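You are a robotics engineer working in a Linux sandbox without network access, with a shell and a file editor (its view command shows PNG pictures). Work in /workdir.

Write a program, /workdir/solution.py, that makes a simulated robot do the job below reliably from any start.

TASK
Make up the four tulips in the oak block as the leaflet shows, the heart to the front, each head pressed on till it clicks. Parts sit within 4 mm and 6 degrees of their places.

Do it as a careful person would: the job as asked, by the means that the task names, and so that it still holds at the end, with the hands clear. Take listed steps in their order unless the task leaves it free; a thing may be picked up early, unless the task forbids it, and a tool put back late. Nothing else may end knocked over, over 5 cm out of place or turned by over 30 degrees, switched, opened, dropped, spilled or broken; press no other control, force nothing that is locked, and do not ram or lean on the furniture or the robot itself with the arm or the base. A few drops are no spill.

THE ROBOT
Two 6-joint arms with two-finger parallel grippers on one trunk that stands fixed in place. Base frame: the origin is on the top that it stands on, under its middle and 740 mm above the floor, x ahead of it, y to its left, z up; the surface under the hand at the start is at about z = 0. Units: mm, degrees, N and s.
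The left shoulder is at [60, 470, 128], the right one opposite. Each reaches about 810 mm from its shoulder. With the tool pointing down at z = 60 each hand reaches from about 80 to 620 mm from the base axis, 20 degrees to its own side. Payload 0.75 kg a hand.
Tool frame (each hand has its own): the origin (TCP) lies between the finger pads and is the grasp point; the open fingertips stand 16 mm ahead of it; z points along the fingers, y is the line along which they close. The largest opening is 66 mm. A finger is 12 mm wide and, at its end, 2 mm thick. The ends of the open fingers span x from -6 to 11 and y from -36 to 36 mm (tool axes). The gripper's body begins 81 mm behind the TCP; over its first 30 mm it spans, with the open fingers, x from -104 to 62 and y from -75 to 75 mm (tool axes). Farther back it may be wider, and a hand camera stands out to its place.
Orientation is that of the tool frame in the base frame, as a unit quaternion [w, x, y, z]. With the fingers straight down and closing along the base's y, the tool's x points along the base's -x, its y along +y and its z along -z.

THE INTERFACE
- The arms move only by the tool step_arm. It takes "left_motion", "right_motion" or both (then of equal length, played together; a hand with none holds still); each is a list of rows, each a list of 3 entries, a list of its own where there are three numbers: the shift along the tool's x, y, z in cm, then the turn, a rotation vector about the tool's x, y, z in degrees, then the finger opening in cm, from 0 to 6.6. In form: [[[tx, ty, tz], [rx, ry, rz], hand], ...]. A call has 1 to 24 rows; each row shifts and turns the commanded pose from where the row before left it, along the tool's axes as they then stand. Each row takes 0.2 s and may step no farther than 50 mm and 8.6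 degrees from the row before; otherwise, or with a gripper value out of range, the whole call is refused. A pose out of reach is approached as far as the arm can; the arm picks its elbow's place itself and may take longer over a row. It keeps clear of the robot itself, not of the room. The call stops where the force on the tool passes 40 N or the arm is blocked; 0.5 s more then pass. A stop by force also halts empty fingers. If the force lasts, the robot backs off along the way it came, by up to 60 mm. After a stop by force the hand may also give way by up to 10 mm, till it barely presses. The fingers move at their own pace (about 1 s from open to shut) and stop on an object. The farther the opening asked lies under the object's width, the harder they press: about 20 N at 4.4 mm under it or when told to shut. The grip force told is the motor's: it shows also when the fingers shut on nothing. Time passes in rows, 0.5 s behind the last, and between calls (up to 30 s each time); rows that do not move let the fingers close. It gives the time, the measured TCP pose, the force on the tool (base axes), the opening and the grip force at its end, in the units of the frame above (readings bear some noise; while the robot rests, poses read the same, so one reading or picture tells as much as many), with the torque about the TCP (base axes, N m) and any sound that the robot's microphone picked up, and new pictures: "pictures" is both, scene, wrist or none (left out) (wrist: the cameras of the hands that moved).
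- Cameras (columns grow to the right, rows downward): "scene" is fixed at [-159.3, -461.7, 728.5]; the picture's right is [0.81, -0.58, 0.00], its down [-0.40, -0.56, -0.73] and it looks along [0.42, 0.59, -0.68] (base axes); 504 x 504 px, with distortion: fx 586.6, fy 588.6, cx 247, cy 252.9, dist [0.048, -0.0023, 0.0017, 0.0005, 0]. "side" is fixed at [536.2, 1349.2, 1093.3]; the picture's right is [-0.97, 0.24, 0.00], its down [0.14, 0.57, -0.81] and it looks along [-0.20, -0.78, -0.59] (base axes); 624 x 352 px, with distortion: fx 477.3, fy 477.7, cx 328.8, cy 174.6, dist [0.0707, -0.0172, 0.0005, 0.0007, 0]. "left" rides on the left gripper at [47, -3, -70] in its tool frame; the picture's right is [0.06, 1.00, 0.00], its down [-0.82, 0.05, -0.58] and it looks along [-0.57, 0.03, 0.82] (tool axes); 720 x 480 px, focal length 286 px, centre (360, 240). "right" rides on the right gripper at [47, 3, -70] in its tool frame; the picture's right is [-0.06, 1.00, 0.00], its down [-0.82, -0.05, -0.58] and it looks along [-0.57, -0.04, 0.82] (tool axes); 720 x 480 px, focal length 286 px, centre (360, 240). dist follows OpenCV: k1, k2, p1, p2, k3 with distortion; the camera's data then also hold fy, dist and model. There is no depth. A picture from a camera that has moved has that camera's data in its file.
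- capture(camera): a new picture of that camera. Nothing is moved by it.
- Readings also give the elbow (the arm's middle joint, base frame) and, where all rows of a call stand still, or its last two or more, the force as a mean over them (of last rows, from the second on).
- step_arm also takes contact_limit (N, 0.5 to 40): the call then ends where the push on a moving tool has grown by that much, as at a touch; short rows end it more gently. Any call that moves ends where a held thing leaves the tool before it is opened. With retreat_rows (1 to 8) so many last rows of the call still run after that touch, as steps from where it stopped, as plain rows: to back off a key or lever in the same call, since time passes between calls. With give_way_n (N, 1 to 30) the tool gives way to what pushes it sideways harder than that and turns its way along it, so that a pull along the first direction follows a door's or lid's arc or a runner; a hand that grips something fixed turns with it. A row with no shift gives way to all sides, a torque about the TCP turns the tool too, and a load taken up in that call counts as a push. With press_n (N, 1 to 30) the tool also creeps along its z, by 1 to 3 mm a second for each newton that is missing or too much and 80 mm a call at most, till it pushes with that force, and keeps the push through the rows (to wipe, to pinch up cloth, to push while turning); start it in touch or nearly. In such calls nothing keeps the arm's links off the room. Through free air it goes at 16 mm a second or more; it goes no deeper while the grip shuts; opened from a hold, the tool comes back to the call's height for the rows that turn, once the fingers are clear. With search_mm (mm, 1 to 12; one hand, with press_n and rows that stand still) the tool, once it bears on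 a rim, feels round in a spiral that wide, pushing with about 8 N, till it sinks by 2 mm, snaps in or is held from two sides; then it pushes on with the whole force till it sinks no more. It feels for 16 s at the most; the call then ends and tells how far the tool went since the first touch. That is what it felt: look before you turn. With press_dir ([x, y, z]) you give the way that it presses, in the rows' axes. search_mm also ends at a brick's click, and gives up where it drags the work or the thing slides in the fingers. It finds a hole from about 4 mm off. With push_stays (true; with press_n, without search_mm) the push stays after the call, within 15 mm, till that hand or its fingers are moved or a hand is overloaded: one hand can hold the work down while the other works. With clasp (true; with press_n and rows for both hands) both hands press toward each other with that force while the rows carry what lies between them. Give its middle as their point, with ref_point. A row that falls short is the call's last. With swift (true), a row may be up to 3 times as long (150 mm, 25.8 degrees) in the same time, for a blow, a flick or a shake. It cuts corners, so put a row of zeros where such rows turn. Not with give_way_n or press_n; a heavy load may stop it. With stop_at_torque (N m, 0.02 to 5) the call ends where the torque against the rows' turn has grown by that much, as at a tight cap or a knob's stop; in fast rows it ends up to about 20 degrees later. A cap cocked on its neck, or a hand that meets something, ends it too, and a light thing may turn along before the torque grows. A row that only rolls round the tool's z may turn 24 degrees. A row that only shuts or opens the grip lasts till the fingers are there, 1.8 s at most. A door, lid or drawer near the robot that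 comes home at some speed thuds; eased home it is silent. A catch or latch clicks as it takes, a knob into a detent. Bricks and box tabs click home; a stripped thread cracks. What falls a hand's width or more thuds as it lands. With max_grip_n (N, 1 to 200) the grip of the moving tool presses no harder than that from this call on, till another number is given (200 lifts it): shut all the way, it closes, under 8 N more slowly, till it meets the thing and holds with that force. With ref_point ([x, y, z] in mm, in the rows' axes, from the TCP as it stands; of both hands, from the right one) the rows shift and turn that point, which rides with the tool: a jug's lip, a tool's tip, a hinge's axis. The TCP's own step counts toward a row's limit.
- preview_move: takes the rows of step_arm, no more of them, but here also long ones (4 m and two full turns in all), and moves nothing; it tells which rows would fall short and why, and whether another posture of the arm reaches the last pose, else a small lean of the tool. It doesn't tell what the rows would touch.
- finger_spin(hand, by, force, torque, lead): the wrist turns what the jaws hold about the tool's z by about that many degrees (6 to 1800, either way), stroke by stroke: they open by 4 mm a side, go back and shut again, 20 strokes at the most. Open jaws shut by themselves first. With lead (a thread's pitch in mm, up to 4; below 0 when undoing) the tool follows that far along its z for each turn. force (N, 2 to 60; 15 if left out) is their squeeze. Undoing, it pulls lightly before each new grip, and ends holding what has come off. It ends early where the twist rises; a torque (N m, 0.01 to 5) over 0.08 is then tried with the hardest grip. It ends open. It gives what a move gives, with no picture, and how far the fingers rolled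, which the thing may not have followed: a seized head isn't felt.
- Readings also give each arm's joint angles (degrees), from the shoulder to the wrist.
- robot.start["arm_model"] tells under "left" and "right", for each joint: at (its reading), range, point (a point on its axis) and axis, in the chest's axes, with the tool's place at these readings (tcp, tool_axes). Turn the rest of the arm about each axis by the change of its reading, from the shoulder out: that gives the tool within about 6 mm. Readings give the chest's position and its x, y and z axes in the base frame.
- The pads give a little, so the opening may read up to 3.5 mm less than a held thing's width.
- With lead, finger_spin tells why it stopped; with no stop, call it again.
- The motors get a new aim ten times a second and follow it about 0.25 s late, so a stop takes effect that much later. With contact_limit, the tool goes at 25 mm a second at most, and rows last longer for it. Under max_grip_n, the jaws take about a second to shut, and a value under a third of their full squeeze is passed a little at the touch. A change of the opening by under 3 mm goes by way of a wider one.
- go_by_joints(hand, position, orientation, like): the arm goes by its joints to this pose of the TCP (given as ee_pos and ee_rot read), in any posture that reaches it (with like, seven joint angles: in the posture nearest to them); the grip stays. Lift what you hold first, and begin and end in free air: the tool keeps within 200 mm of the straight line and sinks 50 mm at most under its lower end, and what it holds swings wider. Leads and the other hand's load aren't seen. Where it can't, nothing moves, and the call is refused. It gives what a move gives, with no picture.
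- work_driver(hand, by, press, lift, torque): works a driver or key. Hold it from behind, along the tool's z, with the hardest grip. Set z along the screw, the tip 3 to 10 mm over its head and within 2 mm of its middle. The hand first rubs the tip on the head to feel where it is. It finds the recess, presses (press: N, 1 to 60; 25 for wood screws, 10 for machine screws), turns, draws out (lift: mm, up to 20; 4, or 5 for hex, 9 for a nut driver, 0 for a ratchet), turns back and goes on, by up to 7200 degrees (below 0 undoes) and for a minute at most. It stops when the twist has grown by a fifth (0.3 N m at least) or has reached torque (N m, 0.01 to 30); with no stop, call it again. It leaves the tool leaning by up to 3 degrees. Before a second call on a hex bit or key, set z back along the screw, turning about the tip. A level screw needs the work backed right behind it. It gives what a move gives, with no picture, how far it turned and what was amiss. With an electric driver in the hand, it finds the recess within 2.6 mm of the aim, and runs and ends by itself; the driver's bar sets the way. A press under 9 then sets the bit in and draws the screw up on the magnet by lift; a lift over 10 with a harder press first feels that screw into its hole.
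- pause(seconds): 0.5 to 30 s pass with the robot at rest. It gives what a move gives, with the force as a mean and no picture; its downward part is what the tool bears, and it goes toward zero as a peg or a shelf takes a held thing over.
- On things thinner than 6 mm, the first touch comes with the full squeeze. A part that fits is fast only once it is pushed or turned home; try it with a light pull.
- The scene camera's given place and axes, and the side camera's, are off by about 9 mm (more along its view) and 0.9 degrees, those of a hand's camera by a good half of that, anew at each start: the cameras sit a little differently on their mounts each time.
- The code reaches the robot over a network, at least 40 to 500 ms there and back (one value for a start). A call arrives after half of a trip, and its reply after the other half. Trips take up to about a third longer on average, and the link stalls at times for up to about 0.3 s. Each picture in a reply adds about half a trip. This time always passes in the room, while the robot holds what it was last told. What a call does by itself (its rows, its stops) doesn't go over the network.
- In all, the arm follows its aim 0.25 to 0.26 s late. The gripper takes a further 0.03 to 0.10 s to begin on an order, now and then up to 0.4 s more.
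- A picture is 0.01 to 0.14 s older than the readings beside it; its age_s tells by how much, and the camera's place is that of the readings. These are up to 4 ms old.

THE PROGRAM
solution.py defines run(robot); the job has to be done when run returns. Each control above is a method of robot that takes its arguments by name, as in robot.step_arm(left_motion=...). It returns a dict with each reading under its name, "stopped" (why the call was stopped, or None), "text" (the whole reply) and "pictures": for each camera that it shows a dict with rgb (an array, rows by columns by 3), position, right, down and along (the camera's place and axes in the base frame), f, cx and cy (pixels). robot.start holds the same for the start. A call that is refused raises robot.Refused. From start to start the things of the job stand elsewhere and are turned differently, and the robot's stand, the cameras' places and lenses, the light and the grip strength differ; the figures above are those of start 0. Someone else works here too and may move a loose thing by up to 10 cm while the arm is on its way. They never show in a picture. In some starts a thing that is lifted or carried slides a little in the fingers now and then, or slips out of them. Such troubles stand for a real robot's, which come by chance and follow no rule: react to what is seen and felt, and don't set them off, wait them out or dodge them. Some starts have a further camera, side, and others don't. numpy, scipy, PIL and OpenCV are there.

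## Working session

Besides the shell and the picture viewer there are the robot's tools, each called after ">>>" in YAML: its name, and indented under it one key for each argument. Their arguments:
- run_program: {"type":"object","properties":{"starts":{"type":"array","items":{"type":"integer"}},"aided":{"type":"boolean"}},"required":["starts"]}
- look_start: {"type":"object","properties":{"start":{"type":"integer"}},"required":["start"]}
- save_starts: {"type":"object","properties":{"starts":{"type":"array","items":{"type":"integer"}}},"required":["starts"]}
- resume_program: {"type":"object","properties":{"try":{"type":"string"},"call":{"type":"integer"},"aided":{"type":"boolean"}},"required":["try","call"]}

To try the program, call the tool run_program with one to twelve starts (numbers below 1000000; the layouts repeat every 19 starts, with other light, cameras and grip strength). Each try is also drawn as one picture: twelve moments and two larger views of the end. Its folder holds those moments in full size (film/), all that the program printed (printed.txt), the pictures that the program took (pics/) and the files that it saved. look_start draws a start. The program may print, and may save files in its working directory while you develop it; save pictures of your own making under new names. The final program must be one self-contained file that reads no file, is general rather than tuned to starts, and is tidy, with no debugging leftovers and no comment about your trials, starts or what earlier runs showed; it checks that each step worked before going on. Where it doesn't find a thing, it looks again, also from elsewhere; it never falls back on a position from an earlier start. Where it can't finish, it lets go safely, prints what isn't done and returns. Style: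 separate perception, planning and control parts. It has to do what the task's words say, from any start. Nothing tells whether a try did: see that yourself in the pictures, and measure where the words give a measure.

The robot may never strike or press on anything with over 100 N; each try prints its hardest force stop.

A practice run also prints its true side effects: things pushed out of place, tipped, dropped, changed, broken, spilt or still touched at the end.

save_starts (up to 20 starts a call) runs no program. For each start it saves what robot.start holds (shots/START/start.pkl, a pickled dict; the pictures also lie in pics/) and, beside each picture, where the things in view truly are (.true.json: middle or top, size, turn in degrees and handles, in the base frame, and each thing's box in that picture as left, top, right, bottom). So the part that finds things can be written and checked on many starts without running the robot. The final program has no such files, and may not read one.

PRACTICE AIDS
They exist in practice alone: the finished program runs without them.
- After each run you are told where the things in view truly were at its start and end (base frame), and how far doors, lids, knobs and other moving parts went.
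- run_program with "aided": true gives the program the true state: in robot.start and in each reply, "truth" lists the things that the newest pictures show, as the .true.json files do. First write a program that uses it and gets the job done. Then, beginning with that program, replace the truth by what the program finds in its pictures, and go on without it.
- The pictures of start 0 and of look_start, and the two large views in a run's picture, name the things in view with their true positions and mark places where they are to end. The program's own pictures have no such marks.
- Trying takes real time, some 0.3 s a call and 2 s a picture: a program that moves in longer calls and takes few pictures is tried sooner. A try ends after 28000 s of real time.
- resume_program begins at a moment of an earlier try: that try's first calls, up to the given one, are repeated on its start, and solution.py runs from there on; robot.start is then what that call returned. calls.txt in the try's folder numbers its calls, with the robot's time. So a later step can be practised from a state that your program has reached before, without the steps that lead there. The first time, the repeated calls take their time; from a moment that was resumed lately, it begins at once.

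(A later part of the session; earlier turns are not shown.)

```bash
cd /workdir; cat w/s0_geometry.py
```

```text
"""Make up four tulips in the oak block with a two-armed robot.

The file has five parts: geometry, perception, planning, control and the job itself.
Lengths are in mm, angles in degrees; a pose is a 4 x 4 matrix in the robot's base frame.
"""
import copy
import functools
import heapq
import itertools
import math
from collections import namedtuple

import cv2
import numpy as np
from scipy.ndimage import map_coordinates
from scipy.spatial import ConvexHull
from scipy.spatial.transform import Rotation

cv2.setNumThreads(1)

# =============================================================================================
# Geometry: the parts, the leaflet's design and the robot
# =============================================================================================

# The block's frame: x to the right and y to the back as seen from the heart, z up from the table.
BLOCK_HALF = np.array([110.0, 40.0])
BLOCK_TOP, HOLE_DEPTH = 44.0, 32.0
HOLES = np.array([[x, 0.0, BLOCK_TOP] for x in (-81, -27, 27, 81)])
HEART = np.array([0.0, -25.0, BLOCK_TOP])
HEART_TO_FRONT = -90.0

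# The leaflet's design, hole by hole from the left.
STEM_LENGTHS = (161.0, 211.0, 186.0, 136.0)
LEAF_DIRECTIONS = (125.0, 240.0, 300.0, 55.0)
HEAD_COLOURS = ("pink", "white", "yellow", "red")
# The holes in the order in which they get their stems, leaves and heads.
STEM_ORDER, LEAF_ORDER, HEAD_ORDER = (0, 1, 2, 3), (0, 1, 3, 2), (0, 1, 3, 2)

X, Y, Z = np.eye(3)


class Trouble(Exception):
    """A step did not work out."""


class NoPath(Trouble):
    """An arm has no free path to where it should go, and has not moved."""


def unit(vector):
    vector = np.asarray(vector, float)
    return vector / (np.linalg.norm(vector, axis=-1, keepdims=True) + 1e-12)


def length(vector):
    return np.linalg.norm(vector, axis=-1)


def wrap(angle):
    return (angle + 180.0) % 360.0 - 180.0


def heading(angle):
    return np.array([math.cos(math.radians(angle)), math.sin(math.radians(angle)), 0.0])


def bearing(vector):
    return math.degrees(math.atan2(vector[1], vector[0]))


def angle_between(a, b):
    return math.degrees(math.acos(np.clip(unit(a) @ unit(b), -1.0, 1.0)))


def turn(vector):
    """The rotation matrix of a rotation vector."""
    return cv2.Rodrigues(np.radians(np.asarray(vector, float)))[0]


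def turn_vector(matrix):
    return np.degrees(cv2.Rodrigues(np.ascontiguousarray(matrix[:3, :3]))[0].ravel())


def turn_onto(a, b):
    """The smallest rotation that takes direction a to direction b."""
    return turn(unit(np.cross(a, b)) * angle_between(a, b))


def frame(axes=None, origin=(0.0, 0.0, 0.0)):
    pose = np.eye(4)
    if axes is not None:
        pose[:3, :3] = axes
    pose[:3, 3] = origin
    return pose


def flat_frame(x, y, yaw, z=0.0):
    return frame(turn(Z * yaw), (x, y, z))


def screw(six):
    return frame(turn(six[:3]), six[3:6])


def inverse(pose):
    return frame(pose[:3, :3].T, -pose[:3, 3] @ pose[:3, :3])


def place(pose, points):
    return np.asarray(points, float) @ pose[:3, :3].T + pose[:3, 3]


def shifted(pose, shift):
    return frame(pose[:3, :3], pose[:3, 3] + shift)


def between(a, b, share):
    """The pose that lies the given share of the way from a to b."""
    axes = a[:3, :3] @ turn(turn_vector(a[:3, :3].T @ b[:3, :3]) * share)
    return frame(axes, a[:3, 3] + (b[:3, 3] - a[:3, 3]) * share)


def along(a, b, spacing):
    return np.linspace(a, b, int(length(np.subtract(b, a)) / spacing) + 2)


def hand_axes(azimuth, pitch, roll=0.0):
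    """Tool axes with the fingers raised by pitch from straight down, toward the azimuth."""
    return turn(Z * azimuth) @ turn(Y * (180.0 - pitch)) @ turn(Z * roll)


def solve(misfit, start, spread, robust=True, rounds=4):
    """Least squares with a prior of the given spread around zero; returns values and misfit."""
    values, spread = np.array(start, float), np.asarray(spread, float)
    for _ in range(rounds):
        errors = misfit(values)
        slopes = np.array([(misfit(values + step) - errors) / 1e-3 for step in np.diag(spread * 1e-3)]).T
        step = np.zeros(len(values))
        for _ in range(4 if robust else 1):
            weights = 1.0 / (1.0 + (errors + slopes @ step) ** 2 / 4.0) if robust else np.ones(len(errors))
            weighted = slopes.T * weights
            step = -np.linalg.solve(weighted @ slopes + np.eye(len(values)), weighted @ errors + values / spread)
        values += step * spread
    return values, misfit(values)


def box_corners(xs, ys, zs):
    return np.array(list(itertools.product(xs, ys, zs)), float)


def lathe(*profile):
    """A round solid about the z axis, from pairs of height and radius."""
    return np.array([heading(angle) * radius + Z * height for height, radius in profile for angle in range(0, 360, 15)])


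def balls(points, radius):
    points = np.atleast_2d(points)
    return np.c_[points, np.broadcast_to(radius, len(points))]


def place_balls(pose, some):
    return np.c_[place(pose, some[:, :3]), some[:, 3]]


def rectangle(half_x, half_y, height=0.0):
    return np.array([(x * half_x, y * half_y, height) for x, y in ((1, 1), (-1, 1), (-1, -1), (1, -1))], float)


def rim_of(corners, spacing):
    """Points along the sides of a polygon, and the direction of the side at each."""
    sides = [(along(a, b, spacing)[1:-1], unit(b - a)) for a, b in zip(corners, np.roll(corners, -1, 0))]
    return (np.vstack([points for points, _ in sides]),
            np.vstack([np.tile(direction, (len(points), 1)) for points, direction in sides]))


NO_BALLS = np.zeros((0, 4))

# The peg board and the stems' rest, with x along the rows of pegs and along the stems.
BOARD_HALF, BOARD_TOP, PEG_TOP = (125.0, 62.0), 10.0, 26.0
PEGS = box_corners((-99, -33, 33, 99), (-33, 33), [BOARD_TOP])
REST_HALF, REST_PLATE, REST_RAILS, REST_STEMS, REST_TOP = (45.0, 75.0), 6.0, 40.0, 21.0, 23.0
# The leaflet leans back from its foot, toward +x.
LEAFLET_HALF, LEAFLET_HEIGHT, LEAFLET_DEPTH, LEAFLET_LEAN = 210.0, 297.0, 193.0, 27.0

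# A leaf stands on the origin and leans toward +x. Its blade: height, then x and y of rim, rib and rim.
COLLAR_RADIUS, COLLAR_HEIGHT = 6.8, 18.0
BLADE = np.array([[10, 6.0, -3.4, 7.4, -0.2, 6.3, 3.8], [19, 6.6, -5.0, 9.0, -0.2, 6.3, 5.1],
                  [28, 7.2, -7.7, 10.7, -0.2, 6.9, 7.6], [39, 8.2, -10.1, 13.2, -0.2, 8.8, 9.2],
                  [50, 11.9, -11.6, 16.6, -0.3, 11.0, 10.0], [60, 17.7, -11.8, 20.6, -0.4, 12.9, 9.5],
                  [69, 22.3, -10.5, 24.4, -0.5, 16.9, 8.2], [76, 26.0, -7.0, 27.4, -0.5, 23.1, 5.3],
                  [82, 29.8, -0.6, 29.9, -0.5, 29.8, -0.4]])
BLADE_SECTIONS = np.array([[(*row[k:k + 2], row[0]) for k in (1, 3, 5)] for row in BLADE])
LEAF_SOLIDS = [lathe((0, 6.6), (1, COLLAR_RADIUS), (15.6, COLLAR_RADIUS), (COLLAR_HEIGHT, 5.7))] + [
    np.vstack(pair) for pair in zip(BLADE_SECTIONS, BLADE_SECTIONS[1:])]

STEM_RADIUS, PIN_RADIUS, PIN_LENGTH = 3.0, 2.15, 6.0
HEAD_RADIUS, SOCKET_RADIUS, SOCKET_HEIGHT = 17.0, 5.5, 7.0


class Part:
    """A loose part. Its frame has the origin in the middle of its foot and z along its axis.

    solids make up its outline, probes are balls that touch that outline from within, and bulk is
    balls that hold all of it. width is what the fingers span. Its pose is None while it is in a
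    hand or nobody knows where it is.
    """

    def __init__(self, name, colour, width, solids, probes, bulk):
        self.name, self.colour, self.width = name, colour, width
        self.solids, self.probes, self.bulk = solids, probes, bulk
        self.pose = None
        self.last_seen = np.array([300.0, 0.0, 0.0])
        self.fitted = False


class Stem(Part):
    def __init__(self, size):
        self.size, self.shoulder = size, size - PIN_LENGTH
        solid = lathe((0, 2.4), (0.8, STEM_RADIUS), (self.shoulder, STEM_RADIUS))
        super().__init__(f"{size:.0f} mm stem", "green", 2 * STEM_RADIUS, [solid],
                         balls(along(Z * 3, Z * (self.shoulder - 3), 9), STEM_RADIUS),
                         balls(along(Z * 2, Z * (size - 2), 5), 3.5))


class Leaf(Part):
    def __init__(self, number):
        collar = balls([Z * 6.5, Z * 11.5], COLLAR_RADIUS)
        rims = BLADE_SECTIONS[2:, ::2].reshape(-1, 3)
        blade = np.vstack([BLADE_SECTIONS[1:], (BLADE_SECTIONS[1:-1] + BLADE_SECTIONS[2:]) / 2]).reshape(-1, 3)
        super().__init__(f"leaf {number}", "green", 2 * COLLAR_RADIUS, LEAF_SOLIDS,
                         np.vstack([collar] * 3 + [balls(rims, 0.0)]),
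                         np.vstack([collar + (0, 0, 0, 0.7), balls(blade, 1.5)]))


class Head(Part):
    def __init__(self, colour):
        socket = lathe((0, SOCKET_RADIUS), (SOCKET_HEIGHT, SOCKET_RADIUS))
        bulb = lathe((6, 6), (8, 11), (14, 15), (23, HEAD_RADIUS), (34, HEAD_RADIUS), (46, 14.5), (56, 10))
        probes = np.array([(0, 0, 4, 4), (0, 0, 22, 16), (0, 0, 29, HEAD_RADIUS), (0, 0, 43, 13.5)], float)
        super().__init__(f"{colour} head", colour, 2 * HEAD_RADIUS, [socket, bulb], probes, probes + (0, 0, 0, 1.5))


# The hand as convex solids in the tool frame. A finger is given for the +y side, shut.
FINGER_SOLIDS = (
    np.vstack([box_corners((-2.5, 8), (0, 2), [16]), box_corners((-19, 20), (3, 21), [-36])]),
    np.vstack([box_corners((-19, 24), (3, 42), [-36]), box_corners((-30, 30), (6, 42), [-81])]),
)
BODY_SOLIDS = (
    box_corners((-35, 35), (-75, 75), (-81, -111)),
    np.vstack([box_corners([-104], (-24, 24), (-92, -112)), box_corners([-62], (-24, 24), [-81]),
               box_corners([-35], (-24, 24), (-81, -140)), box_corners([-85], (-24, 24), [-135])]),
    box_corners((35, 63), (-18, 18), (-62, -111)),
    box_corners((-36, 36), (-42, 42), (-111, -205)),
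)
FINGER_EDGES = np.array([[[8.3, 1.6, 15.8], [14.0, 14.3, -12.7]],
                         [[4.7, 0.0, 15.9], [-0.9, -0.1, 15.8]],
                         [[-1.6, -0.1, 15.7], [-16.6, 4.1, -25.2]]])
WIDE_OPEN = 66.0
PAD_MIDDLE = 2.7


def hand_solids(opening):
    fingers = [(solid + Y * opening / 2) * (1, side, 1) for side in (1, -1) for solid in FINGER_SOLIDS]
    return fingers + list(BODY_SOLIDS)


class ArmModel:
    """One arm's kinematics, with what calibration has learnt about its joints and its camera.

    "Read" joint angles are those of the motors; "true" ones say where the links really are.
    """

    UPPER, KINK, FORE, HAND = math.hypot(300.0, 59.55), math.atan2(59.55, 300.0), 300.0, 199.7
    # Wrist and elbow stay bent: the controller loses track of an arm in which either is straight.
    LOW = np.array([-168.0, -98.0, 35.0, -164.0, 21.0, -164.0])
    HIGH = np.array([168.0, 64.0, 168.0, 164.0, 118.0, 164.0])
    # Plans keep within those limits; corrections may use this much more.
    SPARE = np.array([2.0, 5.0, 10.0, 8.0, 10.0, 8.0])
    # Joint offsets, sag under gravity, the base's shift, the camera's turn and shift.
    ERROR_SPREAD = np.r_[[1.0] * 3, [2.2] * 3, 0.2, 0.2, 0.5, 0.5, [1.0] * 3, [0.4] * 3, [4.0] * 3]

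    def __init__(self, side, start):
        self.side = side
        self.mirror = -1.0 if side == "left" else 1.0
        told = start["arm_model"][side]
        self.shoulder = np.array(told["point"][1]) + np.round(start["chest position"])
        self.start_joints = np.delete(told["at"], 2)
        picture = start["pictures"][side]
        u, _, v = np.linalg.svd(np.column_stack([picture[axis] for axis in ("right", "down", "along")]))
        self.told_mount = inverse(self.chain(self.start_joints)[0]) @ frame(u @ v, picture["position"])
        self.errors = np.zeros(len(self.ERROR_SPREAD))

    def chain(self, joints):
        """The tool's pose and, for each joint, a point on its axis and that axis."""
        spin = self.mirror * Z
        waist = turn(spin * joints[0])
        elbow = self.shoulder + waist @ turn(Y * joints[1]) @ (59.55, 0.0, 300.0)
        forearm = waist @ turn(Y * (joints[1] + joints[2]))
        wrist = elbow + forearm[:, 2] * self.FORE
        rolled = forearm @ turn(spin * joints[3])
        tool = rolled @ turn(Y * joints[4]) @ turn(spin * joints[5])
        points = np.array([self.shoulder, self.shoulder, elbow, wrist, wrist, wrist])
        axes = np.array([spin, waist[:, 1], waist[:, 1], forearm @ spin, rolled[:, 1], tool @ spin])
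        return frame(tool, wrist + tool[:, 2] * self.HAND), points, axes

    def rates(self, joints, point=(0.0, 0.0, 0.0)):
        """How far a point of the tool frame moves for one degree of each joint (3 x 6)."""
        tool, points, axes = self.chain(joints)
        return np.radians(np.cross(axes, place(tool, point) - points)).T

    def loads(self, joints):
        """The torques of gravity on the joints, in N m."""
        tool, points, axes = self.chain(joints)
        hand = np.cross(axes[1:5], place(tool, (-15.0, 0.0, -130.0)) - points[1:5])[:, 2] * 0.008
        forearm = np.cross(axes[1:3], (points[2] + points[3]) / 2 - points[1:3])[:, 2] * 0.009
        return np.r_[0.0, hand[:2] + forearm, hand[2:], 0.0]

    def joint_errors(self, joints):
        return self.errors[:6] - self.loads(joints) * np.r_[0.0, self.errors[6:10], 0.0]

    @property
    def mount(self):
        """The camera's true pose in the tool frame."""
        return self.told_mount @ screw(self.errors[13:19])

    def true_joints(self, read):
        return read + self.joint_errors(read)

    def read_joints(self, true):
        return true - self.joint_errors(true - self.errors[:6])

    def tool(self, true):
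        return shifted(self.chain(true)[0], self.errors[10:13])

    def reach(self, tool, spare=0.0):
        """The true joint angles that put the tool at this pose, or None."""
        wrist = tool[:3, 3] - tool[:3, 2] * self.HAND - self.shoulder - self.errors[10:13]
        cosine = (wrist @ wrist - self.UPPER ** 2 - self.FORE ** 2) / (2 * self.UPPER * self.FORE)
        if abs(cosine) > 1.0:
            return None
        bend = math.acos(cosine)
        waist = math.atan2(wrist[1], wrist[0])
        upper = (math.atan2(math.hypot(wrist[0], wrist[1]), wrist[2])
                 - math.atan2(self.FORE * math.sin(bend), self.UPPER + self.FORE * cosine))
        rest = (turn(Z * math.degrees(waist)) @ turn(Y * math.degrees(upper + bend))).T @ tool[:3, :3]
        joints = np.degrees([self.mirror * waist, upper - self.KINK, bend + self.KINK,
                             self.mirror * math.atan2(rest[1, 2], rest[0, 2]),
                             math.acos(np.clip(rest[2, 2], -1.0, 1.0)),
                             self.mirror * math.atan2(rest[2, 1], -rest[2, 0])])
        return joints if (joints > self.LOW - spare).all() and (joints < self.HIGH + spare).all() else None

    def joints_in(self, reply):
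        """The read joint angles of a reply, sharpened by its finer reading of the tool's place."""
        joints = np.delete(reply[self.side + "_joint angles"], 2)
        rates = self.rates(joints)
        gap = reply[self.side + "_ee_pos"] - self.chain(joints)[0][:3, 3]
        return joints + rates.T @ np.linalg.solve(rates @ rates.T + np.eye(3) * 20.0, gap)
```

```bash
cd /workdir; cat w/s1_camera.py
```

```text
# =============================================================================================
# Perception: pictures, outlines and calibration
# =============================================================================================

# Points of a thing, the pixels where they were seen, and the direction in which each is telling.
Marks = namedtuple("Marks", "view points pixels normals")
Fit = namedtuple("Fit", "pose marks support")


class View:
    """One picture of a hand's camera, with the joint angles that it was taken at."""

    def __init__(self, model, reply, others=()):
        picture = reply["pictures"][model.side]
        self.model = model
        self.joints = model.joints_in(reply)
        self.opening = reply[model.side + "_gripper_width"]
        self.focal = picture["f"]
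        self.centre = np.array([picture["cx"], picture["cy"]]) - 0.5
        self.rgb = np.asarray(picture["rgb"])
        self.others = others
        self.update()

    def update(self):
        """Takes the camera's pose from the arm's present calibration."""
        self.tool = self.model.tool(self.model.true_joints(self.joints))
        self.camera = self.tool @ self.model.mount
        self._open = None

    def align(self, point, pixel):
        """Turns the camera's pose so that the point shows at this pixel."""
        self.camera = frame(turn_onto(self.rays(pixel), point - self.eye) @ self.camera[:3, :3], self.eye)

    @property
    def eye(self):
        return self.camera[:3, 3]

    @property
    @functools.lru_cache(8)
    def colour(self):
        return cv2.GaussianBlur(self.rgb.astype(np.float32), (0, 0), 0.7)

    def project(self, points):
        local = (np.asarray(points, float) - self.eye) @ self.camera[:3, :3]
        return local[..., :2] / np.maximum(local[..., 2:], 1.0) * self.focal + self.centre

    def rays(self, pixels):
        flat = (np.asarray(pixels, float) - self.centre) / self.focal
        return unit(np.concatenate([flat, np.ones_like(flat[..., :1])], -1)) @ self.camera[:3, :3].T

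    def on_level(self, pixels, height):
        rays = self.rays(pixels)
        return self.eye + rays * (height - self.eye[2]) / np.minimum(rays[..., 2:], -1e-3)

    def scale(self, point):
        """Pixels to the millimetre at a point."""
        return self.focal / max((point - self.eye) @ self.camera[:3, 2], 1.0)

    def sample(self, image, pixels):
        """The image's values at the pixels, interpolated."""
        where = [pixels[..., 1], pixels[..., 0]]
        if image.ndim == 2:
            return map_coordinates(image, where, order=1, mode="nearest")
        return np.stack([map_coordinates(image[..., k], where, order=1, mode="nearest") for k in range(3)], -1)

    def cover(self, solids):
        """The mask of the pixels that these convex solids hide."""
        mask = np.zeros(self.rgb.shape[:2], np.uint8)
        for solid in solids:
            if ((solid - self.eye) @ self.camera[:3, 2]).max() > 5.0:
                pixels = np.clip(self.project(solid), -5000, 5000).astype(np.int32)
                cv2.fillConvexPoly(mask, cv2.convexHull(pixels), 1)
        return mask

    @property
    def open(self):
        """The mask of the pixels that no finger hides."""
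        if self._open is None:
            fingers = [place(self.tool, solid) for solid in hand_solids(self.opening)[:4]]
            hidden = cv2.dilate(self.cover(fingers + list(self.others)), np.ones((5, 5), np.uint8))
            self._open = np.pad(hidden[3:-3, 3:-3] == 0, 3)
        return self._open

    def pick(self, image, pixels):
        """The image's values at the nearest pixels; the rim's values stand for what lies beyond."""
        columns = np.clip(np.rint(pixels[..., 0]), 0, image.shape[1] - 1).astype(int)
        rows = np.clip(np.rint(pixels[..., 1]), 0, image.shape[0] - 1).astype(int)
        return image[rows, columns]

    def shows(self, points):
        return self.pick(self.open, self.project(points))


def greenness(colour):
    """About 0.1 to 0.5 on the green parts, and below zero on wood, petals and paper."""
    red, green, blue = np.moveaxis(colour, -1, 0)
    return (green - np.maximum(0.9 * red, 1.15 * blue)) / (green + 20.0) - np.clip((red - 170.0) / 600.0, 0, 1)


def find_edges(view, pose, points, outward, reach, gate=None):
    """Looks for the outline near points of a thing, along the given directions in the picture.

    gate(inside, outside) weighs a step by the colours on its two sides.
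    """
    pixels = view.project(place(pose, points))
    offsets = np.arange(-reach - 2.5, reach + 2.6, 0.5)
    line = pixels[:, None] + offsets[None, :, None] * outward[:, None]
    across = (outward[:, ::-1] * (1, -1))[:, None]
    colours = sum(view.sample(view.colour, line + across * k) for k in (-1, 0, 1)) / 3
    steps = length(colours[:, 5:-3] - colours[:, 3:-5])
    scores = steps / (colours[:, 4:-4].mean(-1) + 40.0)
    if gate is not None:
        scores = scores * gate(colours[:, :-8], colours[:, 8:])
    peaks = (steps[:, 1:-1] >= steps[:, :-2]) & (steps[:, 1:-1] >= steps[:, 2:])
    scores = scores[:, 1:-1] * peaks
    best = (scores / (1.0 + (offsets[5:-5] / (reach + 1.0)) ** 2)).argmax(1)
    rows = np.arange(len(points))
    before, top, after = (steps[rows, best + k] for k in range(3))
    found = offsets[best + 5] + 0.25 * np.clip((before - after) / (before - 2 * top + after - 1e-6), -2, 2)
    good = scores[rows, best] > 0.025
    return Marks(view, points[good], (pixels + found[:, None] * outward)[good], outward[good])


def line_normals(view, pose, points, directions):
    """Unit normals, in the picture, of lines through points of a thing."""
    tangents = unit(view.project(place(pose, points + directions)) - view.project(place(pose, points)))
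    return tangents[:, ::-1] * (1, -1)


def point_marks(view, points, pixels):
    count = len(points)
    return Marks(view, np.repeat(points, 2, 0), np.repeat(pixels, 2, 0), np.tile(np.eye(2), (count, 1)))


def mark_errors(marks, pose):
    return ((marks.view.project(place(pose, marks.points)) - marks.pixels) * marks.normals).sum(1)


def fit_pose(pose, observe, spread, reaches, pivot=None):
    """Moves a thing's pose until its outline lies on the edges in the pictures.

    observe(pose, reach) returns the marks and how many were looked for. spread tells how far the
    pose may be off, as turns and shifts in the axes of the pivot.
    """
    pivot = pose if pivot is None else pivot
    rest, change = inverse(pivot) @ pose, np.zeros(6)
    for reach in reaches:
        marks, sought = observe(pivot @ screw(change) @ rest, reach)
        if not sum(len(m.points) for m in marks):
            return Fit(pose, [], 0.0)

        def misfit(values):
            moved = pivot @ screw(values) @ rest
            return np.concatenate([mark_errors(m, moved) for m in marks]) / max(0.5, reach / 5)

        change, _ = solve(misfit, change, spread, rounds=2)
    pose = pivot @ screw(change) @ rest
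    kept = [(m, np.abs(mark_errors(m, pose)) < 1.2) for m in marks]
    marks = [Marks(m.view, m.points[k], m.pixels[k], m.normals[k]) for m, k in kept]
    return Fit(pose, marks, sum(len(m.points) for m in marks) / max(sought, 1))


def finger_marks(opening):
    """Points on the fingers' outline, and its direction at each, in the tool frame."""
    points, directions = [], []
    for (a, b), count in zip(FINGER_EDGES, (12, 4, 16)):
        for side in (1, -1):
            points.append((np.linspace(a, b, count) + Y * opening / 2) * (1, side, 1))
            directions.append(np.tile(unit(b - a) * (1, side, 1), (count, 1)))
    return np.vstack(points), np.vstack(directions)


def find_fingers(views):
    """Fits the fingers' outline in the pictures of one camera; that ties it to its own hand."""
    shifts = box_corners(np.arange(-12, 12.1, 0.8), np.arange(-12, 12.1, 0.8), np.arange(-18, 18.1, 1.5))
    scores = np.zeros(len(shifts))
    for view in views:
        points, directions = (part[::3] for part in finger_marks(view.opening))
        normals = line_normals(view, view.tool, points, directions)
        grey = np.log(cv2.GaussianBlur(view.colour.mean(-1), (0, 0), 1.3) + 20.0)
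        slopes = np.dstack([cv2.Sobel(grey, cv2.CV_32F, 1, 0), cv2.Sobel(grey, cv2.CV_32F, 0, 1)])
        pixels = view.project(place(view.tool, points) + (shifts @ view.camera[:3, :3].T)[:, None])
        scores += np.sqrt(np.abs((view.pick(slopes, pixels) * normals).sum(-1))).sum(1)

    def refine(view):
        points, directions = finger_marks(view.opening)

        def observe(pose, reach):
            return [find_edges(view, pose, points, line_normals(view, pose, points, directions), reach)], len(points)

        guess = shifted(view.tool, view.camera[:3, :3] @ shifts[scores.argmax()])
        return fit_pose(guess, observe, [0.4] * 3 + [1.5] * 3, (4, 2), view.camera)

    return sorted(map(refine, views), key=lambda fit: -fit.support)[:(len(views) + 1) // 2]


def blobs(mask, least):
    """The middles and the OpenCV statistics of a mask's blobs."""
    _, _, stats, middles = cv2.connectedComponentsWithStats(mask.astype(np.uint8))
    keep = np.flatnonzero(stats[1:, cv2.CC_STAT_AREA] >= least) + 1
    return middles[keep], stats[keep]


def hole_pixels(view):
    """Small dark spots on wood."""
    red = view.colour[..., 0]
    around = cv2.morphologyEx(view.colour, cv2.MORPH_CLOSE, np.ones((25, 25), np.uint8))
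    wood = (around[..., 0] > around[..., 2] * 1.08) & (around[..., 0] >= around[..., 1] - 3)
    middles, stats = blobs((red < around[..., 0] * 0.7) & wood & view.open, 3)
    return middles[stats[:, 2:4].max(1) < 28]


def heart_pixels(view):
    red, green, blue = np.moveaxis(view.colour + 8.0, -1, 0)
    return blobs(((red - green - 1.5 * (green - blue)) / red > 0.22) & view.open, 12)[0]


def block_spots(view):
    """Finds the heart and three or four holes; returns the block's rough pose and these marks."""
    holes, best = hole_pixels(view), None
    on_top = view.on_level(holes, BLOCK_TOP)[:, :2]
    for heart in heart_pixels(view):
        middle = view.on_level(heart, BLOCK_TOP)[:2]
        near = np.flatnonzero(length(on_top - middle) < 115)
        for (a, b), first in itertools.product(itertools.permutations(near, 2), range(3)):
            if abs(length(on_top[a] - on_top[b]) - 54) > 16:
                continue
            model = np.c_[np.array([HEART, HOLES[first], HOLES[first + 1]])[:, :2], np.ones(3)]
            mapping = np.linalg.solve(model, [middle, on_top[a], on_top[b]])
            stretch = np.abs(np.log(np.linalg.svd(mapping[:2], compute_uv=False) + 1e-9)).max()
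            if stretch > 0.33 or np.linalg.det(mapping[:2]) < 0:
                continue
            gaps = length((np.c_[HOLES[:, :2], np.ones(4)] @ mapping)[:, None] - on_top[near])
            matched = gaps.min(1) < 7
            score = matched.sum() - stretch - gaps.min(1)[matched].sum() / 15
            if matched.sum() >= 3 and (best is None or score > best[0]):
                marks = point_marks(view, np.vstack([HEART, HOLES[matched]]),
                                    np.vstack([heart, holes[near[gaps.argmin(1)[matched]]]]))
                best = score, flat_frame(*mapping[2], bearing(mapping[0])), marks
    return best and best[1:]


def block_edges(view, pose, reach):
    """Marks on the rim of the block's top."""
    points, directions = rim_of(rectangle(*BLOCK_HALF, BLOCK_TOP), 5.0)
    seen = view.shows(place(pose, points))
    points, directions = points[seen], directions[seen]
    return find_edges(view, pose, points, line_normals(view, pose, points, directions), reach), len(points)


def find_block(view):
    """The block's pose as this one picture has it, found without a guess; None if it isn't seen."""
    found = block_spots(view)
    if found is None:
        return None
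    pose, spots = found
    spread = [4.0] * 3 + [12.0] * 3
    pose = fit_pose(pose, lambda _, reach: ([spots], 1), spread, (20, 5), view.camera).pose

    def observe(pose, reach):
        edges, sought = block_edges(view, pose, reach)
        return [spots, edges], sought + len(spots.points)

    fit = fit_pose(pose, observe, spread, (9, 5, 2), view.camera)
    upright = angle_between(fit.pose[:3, 2], Z) < 12 and abs(fit.pose[2, 3]) < 45
    return fit if upright and fit.support > 0.65 and len(fit.marks[0].points) >= 6 else None


def refit_block(views, guess):
    """Fits the rim of a block that stands on the table near this pose."""

    def observe(pose, reach):
        found = [block_edges(view, pose, reach) for view in views]
        return [marks for marks, _ in found], sum(count for _, count in found)

    return fit_pose(levelled(guess), observe, [0.01, 0.01, 2.0, 4.0, 4.0, 0.5], (14, 7, 4))


def levelled(pose):
    return flat_frame(pose[0, 3], pose[1, 3], bearing(pose[:3, 0]))


def calibrate(models, finger_fits, block_fits, block):
    """Fits the arms' errors and the block's pose to all marks; returns that pose and the misfits."""
    sights = []
    for fit, on_block in [(fit, False) for fit in finger_fits] + [(fit, True) for fit in block_fits]:
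        marks = Marks(fit.marks[0].view, *(np.concatenate(part) for part in list(zip(*fit.marks))[1:]))
        # Play in the joints moves the whole picture a little; that shared part weighs less.
        play = np.diag([0.1] * 3 + [0.5] * 3) * (1.0 if on_block else 0.4)
        camera, errors = marks.view.camera, mark_errors(marks, fit.pose)
        shared = np.array([mark_errors(marks, camera @ screw(step) @ inverse(camera) @ fit.pose) - errors
                           for step in play]).T
        directions, sizes, _ = np.linalg.svd(shared, full_matrices=False)
        noise = 0.08 * math.sqrt(len(errors))
        sights.append((marks, on_block, (directions / np.hypot(sizes, noise)).T))
    size = len(ArmModel.ERROR_SPREAD)

    def block_at(values):
        return block @ flat_frame(*values[-3:])

    def misfit(values):
        for k, model in enumerate(models):
            model.errors = values[k * size:(k + 1) * size].copy()
        errors = []
        for marks, on_block, weights in sights:
            marks.view.update()
            errors.append(weights @ mark_errors(marks, block_at(values) if on_block else marks.view.tool))
        return np.concatenate(errors)

    spread = np.r_[np.tile(ArmModel.ERROR_SPREAD, len(models)), 100.0, 100.0, 30.0]
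    values = np.r_[np.concatenate([model.errors for model in models]), 0.0, 0.0, 0.0]
    values, _ = solve(misfit, values, spread, robust=False, rounds=2)
    values, errors = solve(misfit, values, spread, rounds=1)
    return block_at(values), length(errors.reshape(-1, 6))
```

```bash
cd /workdir; sed -n 1,270p w/s2_parts.py
```

```text
# =============================================================================================
# Perception: the loose parts
# =============================================================================================

def outline(view, pose, solids, spacing=3.0):
    """Points on the outline that convex solids have together in a picture, and its outward normals."""
    points, pixels, normals, owners, hulls = [], [], [], [], []
    for k, solid in enumerate(solids):
        corners = view.project(place(pose, solid))
        order = cv2.convexHull(corners.astype(np.float32), returnPoints=False).ravel()
        order = np.r_[order, order[0]]
        sides = np.diff(corners[order], axis=0)
        outward = unit(sides[:, ::-1] * (1, -1))
        walked = np.r_[0.0, np.cumsum(length(sides))]
        stops = np.linspace(0.0, walked[-1], int(min(walked[-1] / spacing, 150)) + 4)[:-1] + 0.01
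        side = np.minimum(np.searchsorted(walked, stops) - 1, len(sides) - 1)
        share = ((stops - walked[side]) / (length(sides[side]) + 1e-9))[:, None]
        points.append(solid[order[side]] * (1 - share) + solid[order[side + 1]] * share)
        pixels.append(corners[order[side]] + sides[side] * share)
        normals.append(outward[side])
        owners.append(np.full(len(stops), k))
        hulls.append((outward, (outward * corners[order[:-1]]).sum(1)))
    points, pixels, normals, owners = map(np.concatenate, (points, pixels, normals, owners))
    free = view.pick(view.open, pixels) & ((place(pose, points) - view.eye) @ view.camera[:3, 2] > 20)
    for k, (outward, limits) in enumerate(hulls):
        free &= (owners == k) | (((pixels + 0.8 * normals) @ outward.T - limits).max(1) > 0)
    return points[free], normals[free]


def green_edge(inside, outside):
    """Weighs the steps from a green part to something else."""
    return np.clip(greenness(inside) / 0.04, 0, 1) * np.clip((0.08 - greenness(outside)) / 0.06, 0, 1)


def is_green(colour):
    return greenness(colour) > 0.03


def paleness(colour):
    """0 on wood and coloured things, rising to 1 on white ones."""
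    brightest = colour.max(-1)
    return np.clip((colour.min(-1) / (brightest + 1.0) - 0.62) / 0.25, 0, 1) * np.clip((brightest - 70.0) / 40.0, 0, 1)


def petal_likeness(name, colour):
    """How much pixel values look like petals of this colour, from 0 to 1. Glints count a little."""
    red, green, blue = np.moveaxis(colour + 6.0, -1, 0)
    reddish = (green < 0.48 * red) & (blue < 0.52 * red) & (blue > 0.72 * green)
    pinkish = (blue - green > 0.02 * red) & (green < 0.93 * red) & (red > 60) & ~reddish
    yellowish = (blue < 0.45 * green + np.maximum(green - 215.0, 0.0) * 1.5) & (green > 0.66 * red) & (green < 1.03 * red)
    if name == "white":
        return paleness(colour) * ~pinkish
    own = {"red": reddish + 0.4 * pinkish, "pink": pinkish + 0.4 * reddish, "yellow": yellowish}[name]
    return np.maximum(own, 0.5 * paleness(colour) * (red > 230))


def green_mask(view):
    """The pixels of green parts, without their glints and bores."""
    mask = cv2.morphologyEx(is_green(view.colour).astype(np.uint8), cv2.MORPH_CLOSE, np.ones((2, 2), np.uint8))
    _, labels, stats, _ = cv2.connectedComponentsWithStats(1 - mask, connectivity=4)
    return (mask > 0) | (stats[:, cv2.CC_STAT_AREA] < 150)[labels]


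class Silhouettes:
    """Several pictures' green masks, as maps of the distance to their outlines."""

    def __init__(self, views):
        self.views, self.maps = views, []
        for view in views:
            mask = green_mask(view)
            outside, inside = (cv2.distanceTransform(some.astype(np.uint8), cv2.DIST_L2, 5)
                               for some in (~mask, mask | ~view.open))
            self.maps.append(np.where(view.open, np.where(mask, 0.5 - inside, outside - 0.5), np.nan))

    def excess(self, centres, radii):
        """For each picture, how far balls stand out of the mask; nan where they are hidden."""
        for view, distances in zip(self.views, self.maps):
            depths = (centres - view.eye) @ view.camera[:3, 2]
            yield view.pick(distances, view.project(centres)) * np.where(depths > 20, depths, np.nan) / view.focal + radii

    def costs(self, poses, probes):
        """How badly a part at each of these poses would fill the masks; about 0.4 if it is there."""
        centres = np.einsum("nij,kj->nki", poses[:, :3, :3], probes[:, :3]) + poses[:, None, :3, 3]
        costs = [np.where(np.isnan(excess), 1.3, np.clip(excess, 0, 4) + 0.4 * np.clip(-excess, 0, 5))
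                 for excess in self.excess(centres, probes[:, 3])]
        return np.mean(costs, (0, 2))

    def seeds(self, radius, heights, region, count):
        """Places in a region where a ball of this radius fits into the masks."""
        points = []
        for view, distances in zip(self.views, self.maps):
            inside = np.nan_to_num(-distances).astype(np.float32)
            ridge = (inside >= cv2.dilate(inside, np.ones((5, 5), np.uint8)) - 0.3) & (inside > 0.4 * radius)
            pixels = np.argwhere(ridge)[:, ::-1]
            pixels = pixels[region(view.on_level(pixels, 15.0))]
            pixels = pixels[::max(1, len(pixels) // 600)]
            points += [view.on_level(pixels, height) for height in heights]
        points = np.vstack(points)
        poses = np.tile(np.eye(4), (len(points), 1, 1))
        poses[:, :3, 3] = points
        costs = self.costs(poses, balls((0, 0, 0), radius))
        return points[spread_out(points, costs, 0.6 * radius, count, 2.5)]

    def improve(self, pose, probes, spread, pivot=None):
        """A random search round a pose; returns the best pose and its cost."""
        random = np.random.default_rng(0)
        pivot = shifted(pose, pose[:3, :3] @ probes[0, :3]) if pivot is None else pivot
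        spread = np.array(spread, float)
        changes = np.zeros((1, 6))
        for shrink in (1.0, 0.6, 0.35, 0.2, 0.1):
            changes = np.vstack([changes, changes[random.integers(len(changes), size=700)]
                                 + random.normal(size=(700, 6)) * spread * shrink])
            poses = pivot @ screws(changes) @ inverse(pivot) @ pose
            costs = self.costs(poses, probes) + 0.01 * ((changes / spread) ** 2).sum(1)
            order = np.argsort(costs)
            changes = changes[order[:10]]
        return poses[order[0]], costs[order[0]]


def screws(sixes):
    poses = np.tile(np.eye(4), (len(sixes), 1, 1))
    poses[:, :3, :3] = Rotation.from_rotvec(sixes[:, :3], degrees=True).as_matrix()
    poses[:, :3, 3] = sixes[:, 3:]
    return poses


def spread_out(points, costs, spacing, count, limit):
    """The numbers of the cheapest points that lie apart from each other."""
    order, chosen = np.argsort(costs), []
    order = order[costs[order] < limit]
    while len(order) and len(chosen) < count:
        chosen.append(order[0])
        order = order[length(points[order] - points[order[0]]) > spacing]
    return np.array(chosen, int)


def attitudes(tilts, spacing, spins):
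    """Axes that lean by each of these tilts to all sides, with each of these spins."""
    return np.array([turn(np.cross(Z, heading(side)) * tilt) @ turn(Z * spin) for tilt in tilts for spin in spins
                     for side in np.linspace(0, 360, int(360 * math.sin(math.radians(tilt)) / spacing) + 2)[1:]])


def fit_part(views, part, pose, spread, reaches=(5, 3, 2), pivot=None):
    """Fits a part's outline to the edges in the pictures."""

    def petal_edge(inside, outside):
        return np.maximum(green_edge(inside, outside), np.clip(4 * (petal_likeness(part.colour, inside) - petal_likeness(part.colour, outside)), 0, 1))

    def observe(pose, reach):
        marks, sought = [], 0
        for view in views:
            points, normals = outline(view, pose, part.solids)
            sought += len(points)
            if len(points) and part.colour == "green":
                marks.append(find_edges(view, pose, points, normals, reach, green_edge))
            elif len(points):
                # Petals are uneven, so their marks count for less than the socket's.
                some = find_edges(view, pose, points, normals, reach + 1.5 * view.scale(pose[:3, 3]), petal_edge)
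                weights = np.where(length(some.points[:, :2]) < SOCKET_RADIUS + 0.1, 1.0, 0.4 / view.scale(pose[:3, 3]))
                marks.append(some._replace(normals=some.normals * weights[:, None]))
        return marks, sought

    return fit_pose(pose, observe, spread, reaches, pivot)


def around(spot, radius):
    """A test for points that lie within this distance of a spot on the table."""
    return lambda points: length(points[:, :2] - np.asarray(spot)[:2]) < radius


def find_leaves(views, region, count):
    """Looks for leaves that stand or lie in a region; returns the good fits, the best first."""
    leaf, silhouettes = Leaf(0), Silhouettes(views)
    collar = frame(origin=Z * COLLAR_HEIGHT / 2)
    seeds = silhouettes.seeds(COLLAR_RADIUS, np.arange(5.0, 34.0, 2.0), region, 25 * count)
    standing, lying = attitudes([0], 9, range(0, 360, 10)), attitudes(range(60, 111, 10), 9, range(0, 360, 24))
    signature = leaf.probes[[0, -1, -5, -6], :3]
    guesses = []
    for seed, axes in itertools.product(seeds, (standing, lying)):
        poses = np.tile(frame(origin=seed), (len(axes), 1, 1))
        poses[:, :3, :3] = axes
        poses = poses @ inverse(collar)
        for probes, keep in ((leaf.probes[-6:-4], 250), (leaf.probes, 8)):
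            costs = silhouettes.costs(poses, probes)
            order = np.argsort(costs)[:keep]
            poses, costs = poses[order], costs[order]
        guesses += zip(poses, costs)

    def distinct(guesses, spacing, most):
        keys = np.array([place(pose, signature).ravel() for pose, _ in guesses])
        return [guesses[k][0] for k in spread_out(keys, np.array([cost for _, cost in guesses]), spacing, most, 2.6)]

    def is_new(pose):
        spine = np.vstack([Z * 9, BLADE_SECTIONS[2::2, 1]])
        return all(np.sort(length(place(pose, spine)[:, None] - place(fit.pose, spine)).min(1))[1] > 7 for fit in found)

    found = []
    for _ in range(count + 2):
        tried = distinct(guesses, 14.0, 8)
        rough = [silhouettes.improve(pose, leaf.probes, [5, 5, 14, 2, 2, 2], pose @ collar) for pose in tried]
        rough = [(pose, cost) for pose, cost in rough if is_new(pose) and place(pose, leaf.bulk[:, :3])[:, 2].min() > -7]
        fits = [fit_part(views, leaf, pose, [3, 3, 6, 2, 2, 2], pivot=pose @ collar) for pose in distinct(rough, 6.0, 4)]
        for fit in sorted(fits, key=lambda fit: -fit.support):
            if fit.support > 0.55 and sum(len(marks.points) > 12 for marks in fit.marks) >= 2 and is_new(fit.pose):
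                found.append(fit)
        guesses = [(pose, cost) for pose, cost in guesses if is_new(pose) and not any(pose is other for other in tried)]
        if len(found) >= count:
            break
    return sorted(found, key=lambda fit: -fit.support)[:count]


def find_head(views, head, region):
    """Looks for a head that stands or lies in a region; returns its fit or None."""
    images = [np.where(view.open, petal_likeness(head.colour, view.colour), np.nan) for view in views]
    grid = box_corners(np.arange(0.0, 700.0, 4.0), np.arange(-600.0, 600.0, 4.0), (17.0, 28.0, 39.0))
    grid, scores, middle = grid[region(grid)], 0.0, frame(origin=head.probes[2, :3])
    circle = np.array([heading(angle)[:2] for angle in range(0, 360, 36)])
    for view, image in zip(views, images):
        pixels, scales = view.project(grid)[:, None], view.focal / length(grid - view.eye)[:, None, None]
        inner, outer = (np.nan_to_num(view.pick(image, pixels + scales * ring), nan=0.3).mean(1)
                        for ring in (np.vstack([circle * 13, circle[::2] * 6]), circle * 31))
        scores = scores + (inner - outer) / len(views)

    def contrast(pose):
        """How much more like petals the pictures are just inside the head's outline than outside."""
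        steps = [np.zeros(20)]
        for view, image in zip(views, images):
            points, normals = outline(view, pose, head.solids, 8.0)
            pixels, band = view.project(place(pose, points)), 3.5 * view.scale(pose[:3, 3]) * normals
            green = is_green(view.pick(view.colour, pixels - band))
            steps.append(np.where(points[:, 2] < SOCKET_HEIGHT - 1.1, 2.0 * green,
                                  view.pick(image, pixels - band) - view.pick(image, pixels + band)))
        return np.nanmean(np.concatenate(steps))

    fits = []
    for seed in grid[spread_out(grid, -scores, 25.0, 2, -0.15)]:
        lying = max((frame(axes, seed) @ inverse(middle) for axes in attitudes((80, 95), 15, [0])), key=contrast)
        for pose in (frame(origin=seed) @ inverse(middle), lying):
            fits.append(fit_part(views, head, pose, [3, 3, 0.01, 3, 3, 3], (8, 5, 3, 2), pose @ middle))
    fits = [fit._replace(support=contrast(fit.pose)) for fit in fits]
    return max((fit for fit in fits if fit.support > 0.15), key=lambda fit: fit.support, default=None)


def trace_stem(view, pose):
    """Where the green begins and ends along a line's z axis, and how white it is beyond each end."""
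    stations = np.arange(-260.0, 260.0, 0.5)
    points = place(pose, stations[:, None] * Z)
    colours, seen = view.sample(view.colour, view.project(points)), view.shows(points)
    green = cv2.medianBlur((is_green(colours) & seen).astype(np.uint8)[None], 9)[0]
    green = cv2.morphologyEx(green[None], cv2.MORPH_CLOSE, np.ones((1, 41), np.uint8))[0]
    middle = len(stations) // 2
    first, last = middle - np.argmin(green[middle::-1]), middle + np.argmin(green[middle:])
    if first < 20 or last > len(stations) - 20 or not (seen[first - 12:first].all() and seen[last:last + 12].all()):
        return None
    whiteness = [colours[k + 2:k + 9, 2].mean() for k in (first - 10, last)]
    return stations[first], stations[last], whiteness


def find_stems(views, stems):
    """The poses of those of these stems that lie in the pictures."""
    found, silhouettes = {}, Silhouettes(views)
    for view in views:
        _, labels, stats, _ = cv2.connectedComponentsWithStats((green_mask(view) & view.open).astype(np.uint8))
        for label in np.flatnonzero(stats[1:, 2:4].max(1) > 50) + 1:
            points = view.on_level(np.argwhere(labels == label)[:, ::-1], 14.0)
            middle = points.mean(0)
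            _, sizes, (direction, _, _) = np.linalg.svd(points - middle, full_matrices=False)
            size = np.ptp(points @ direction)
```

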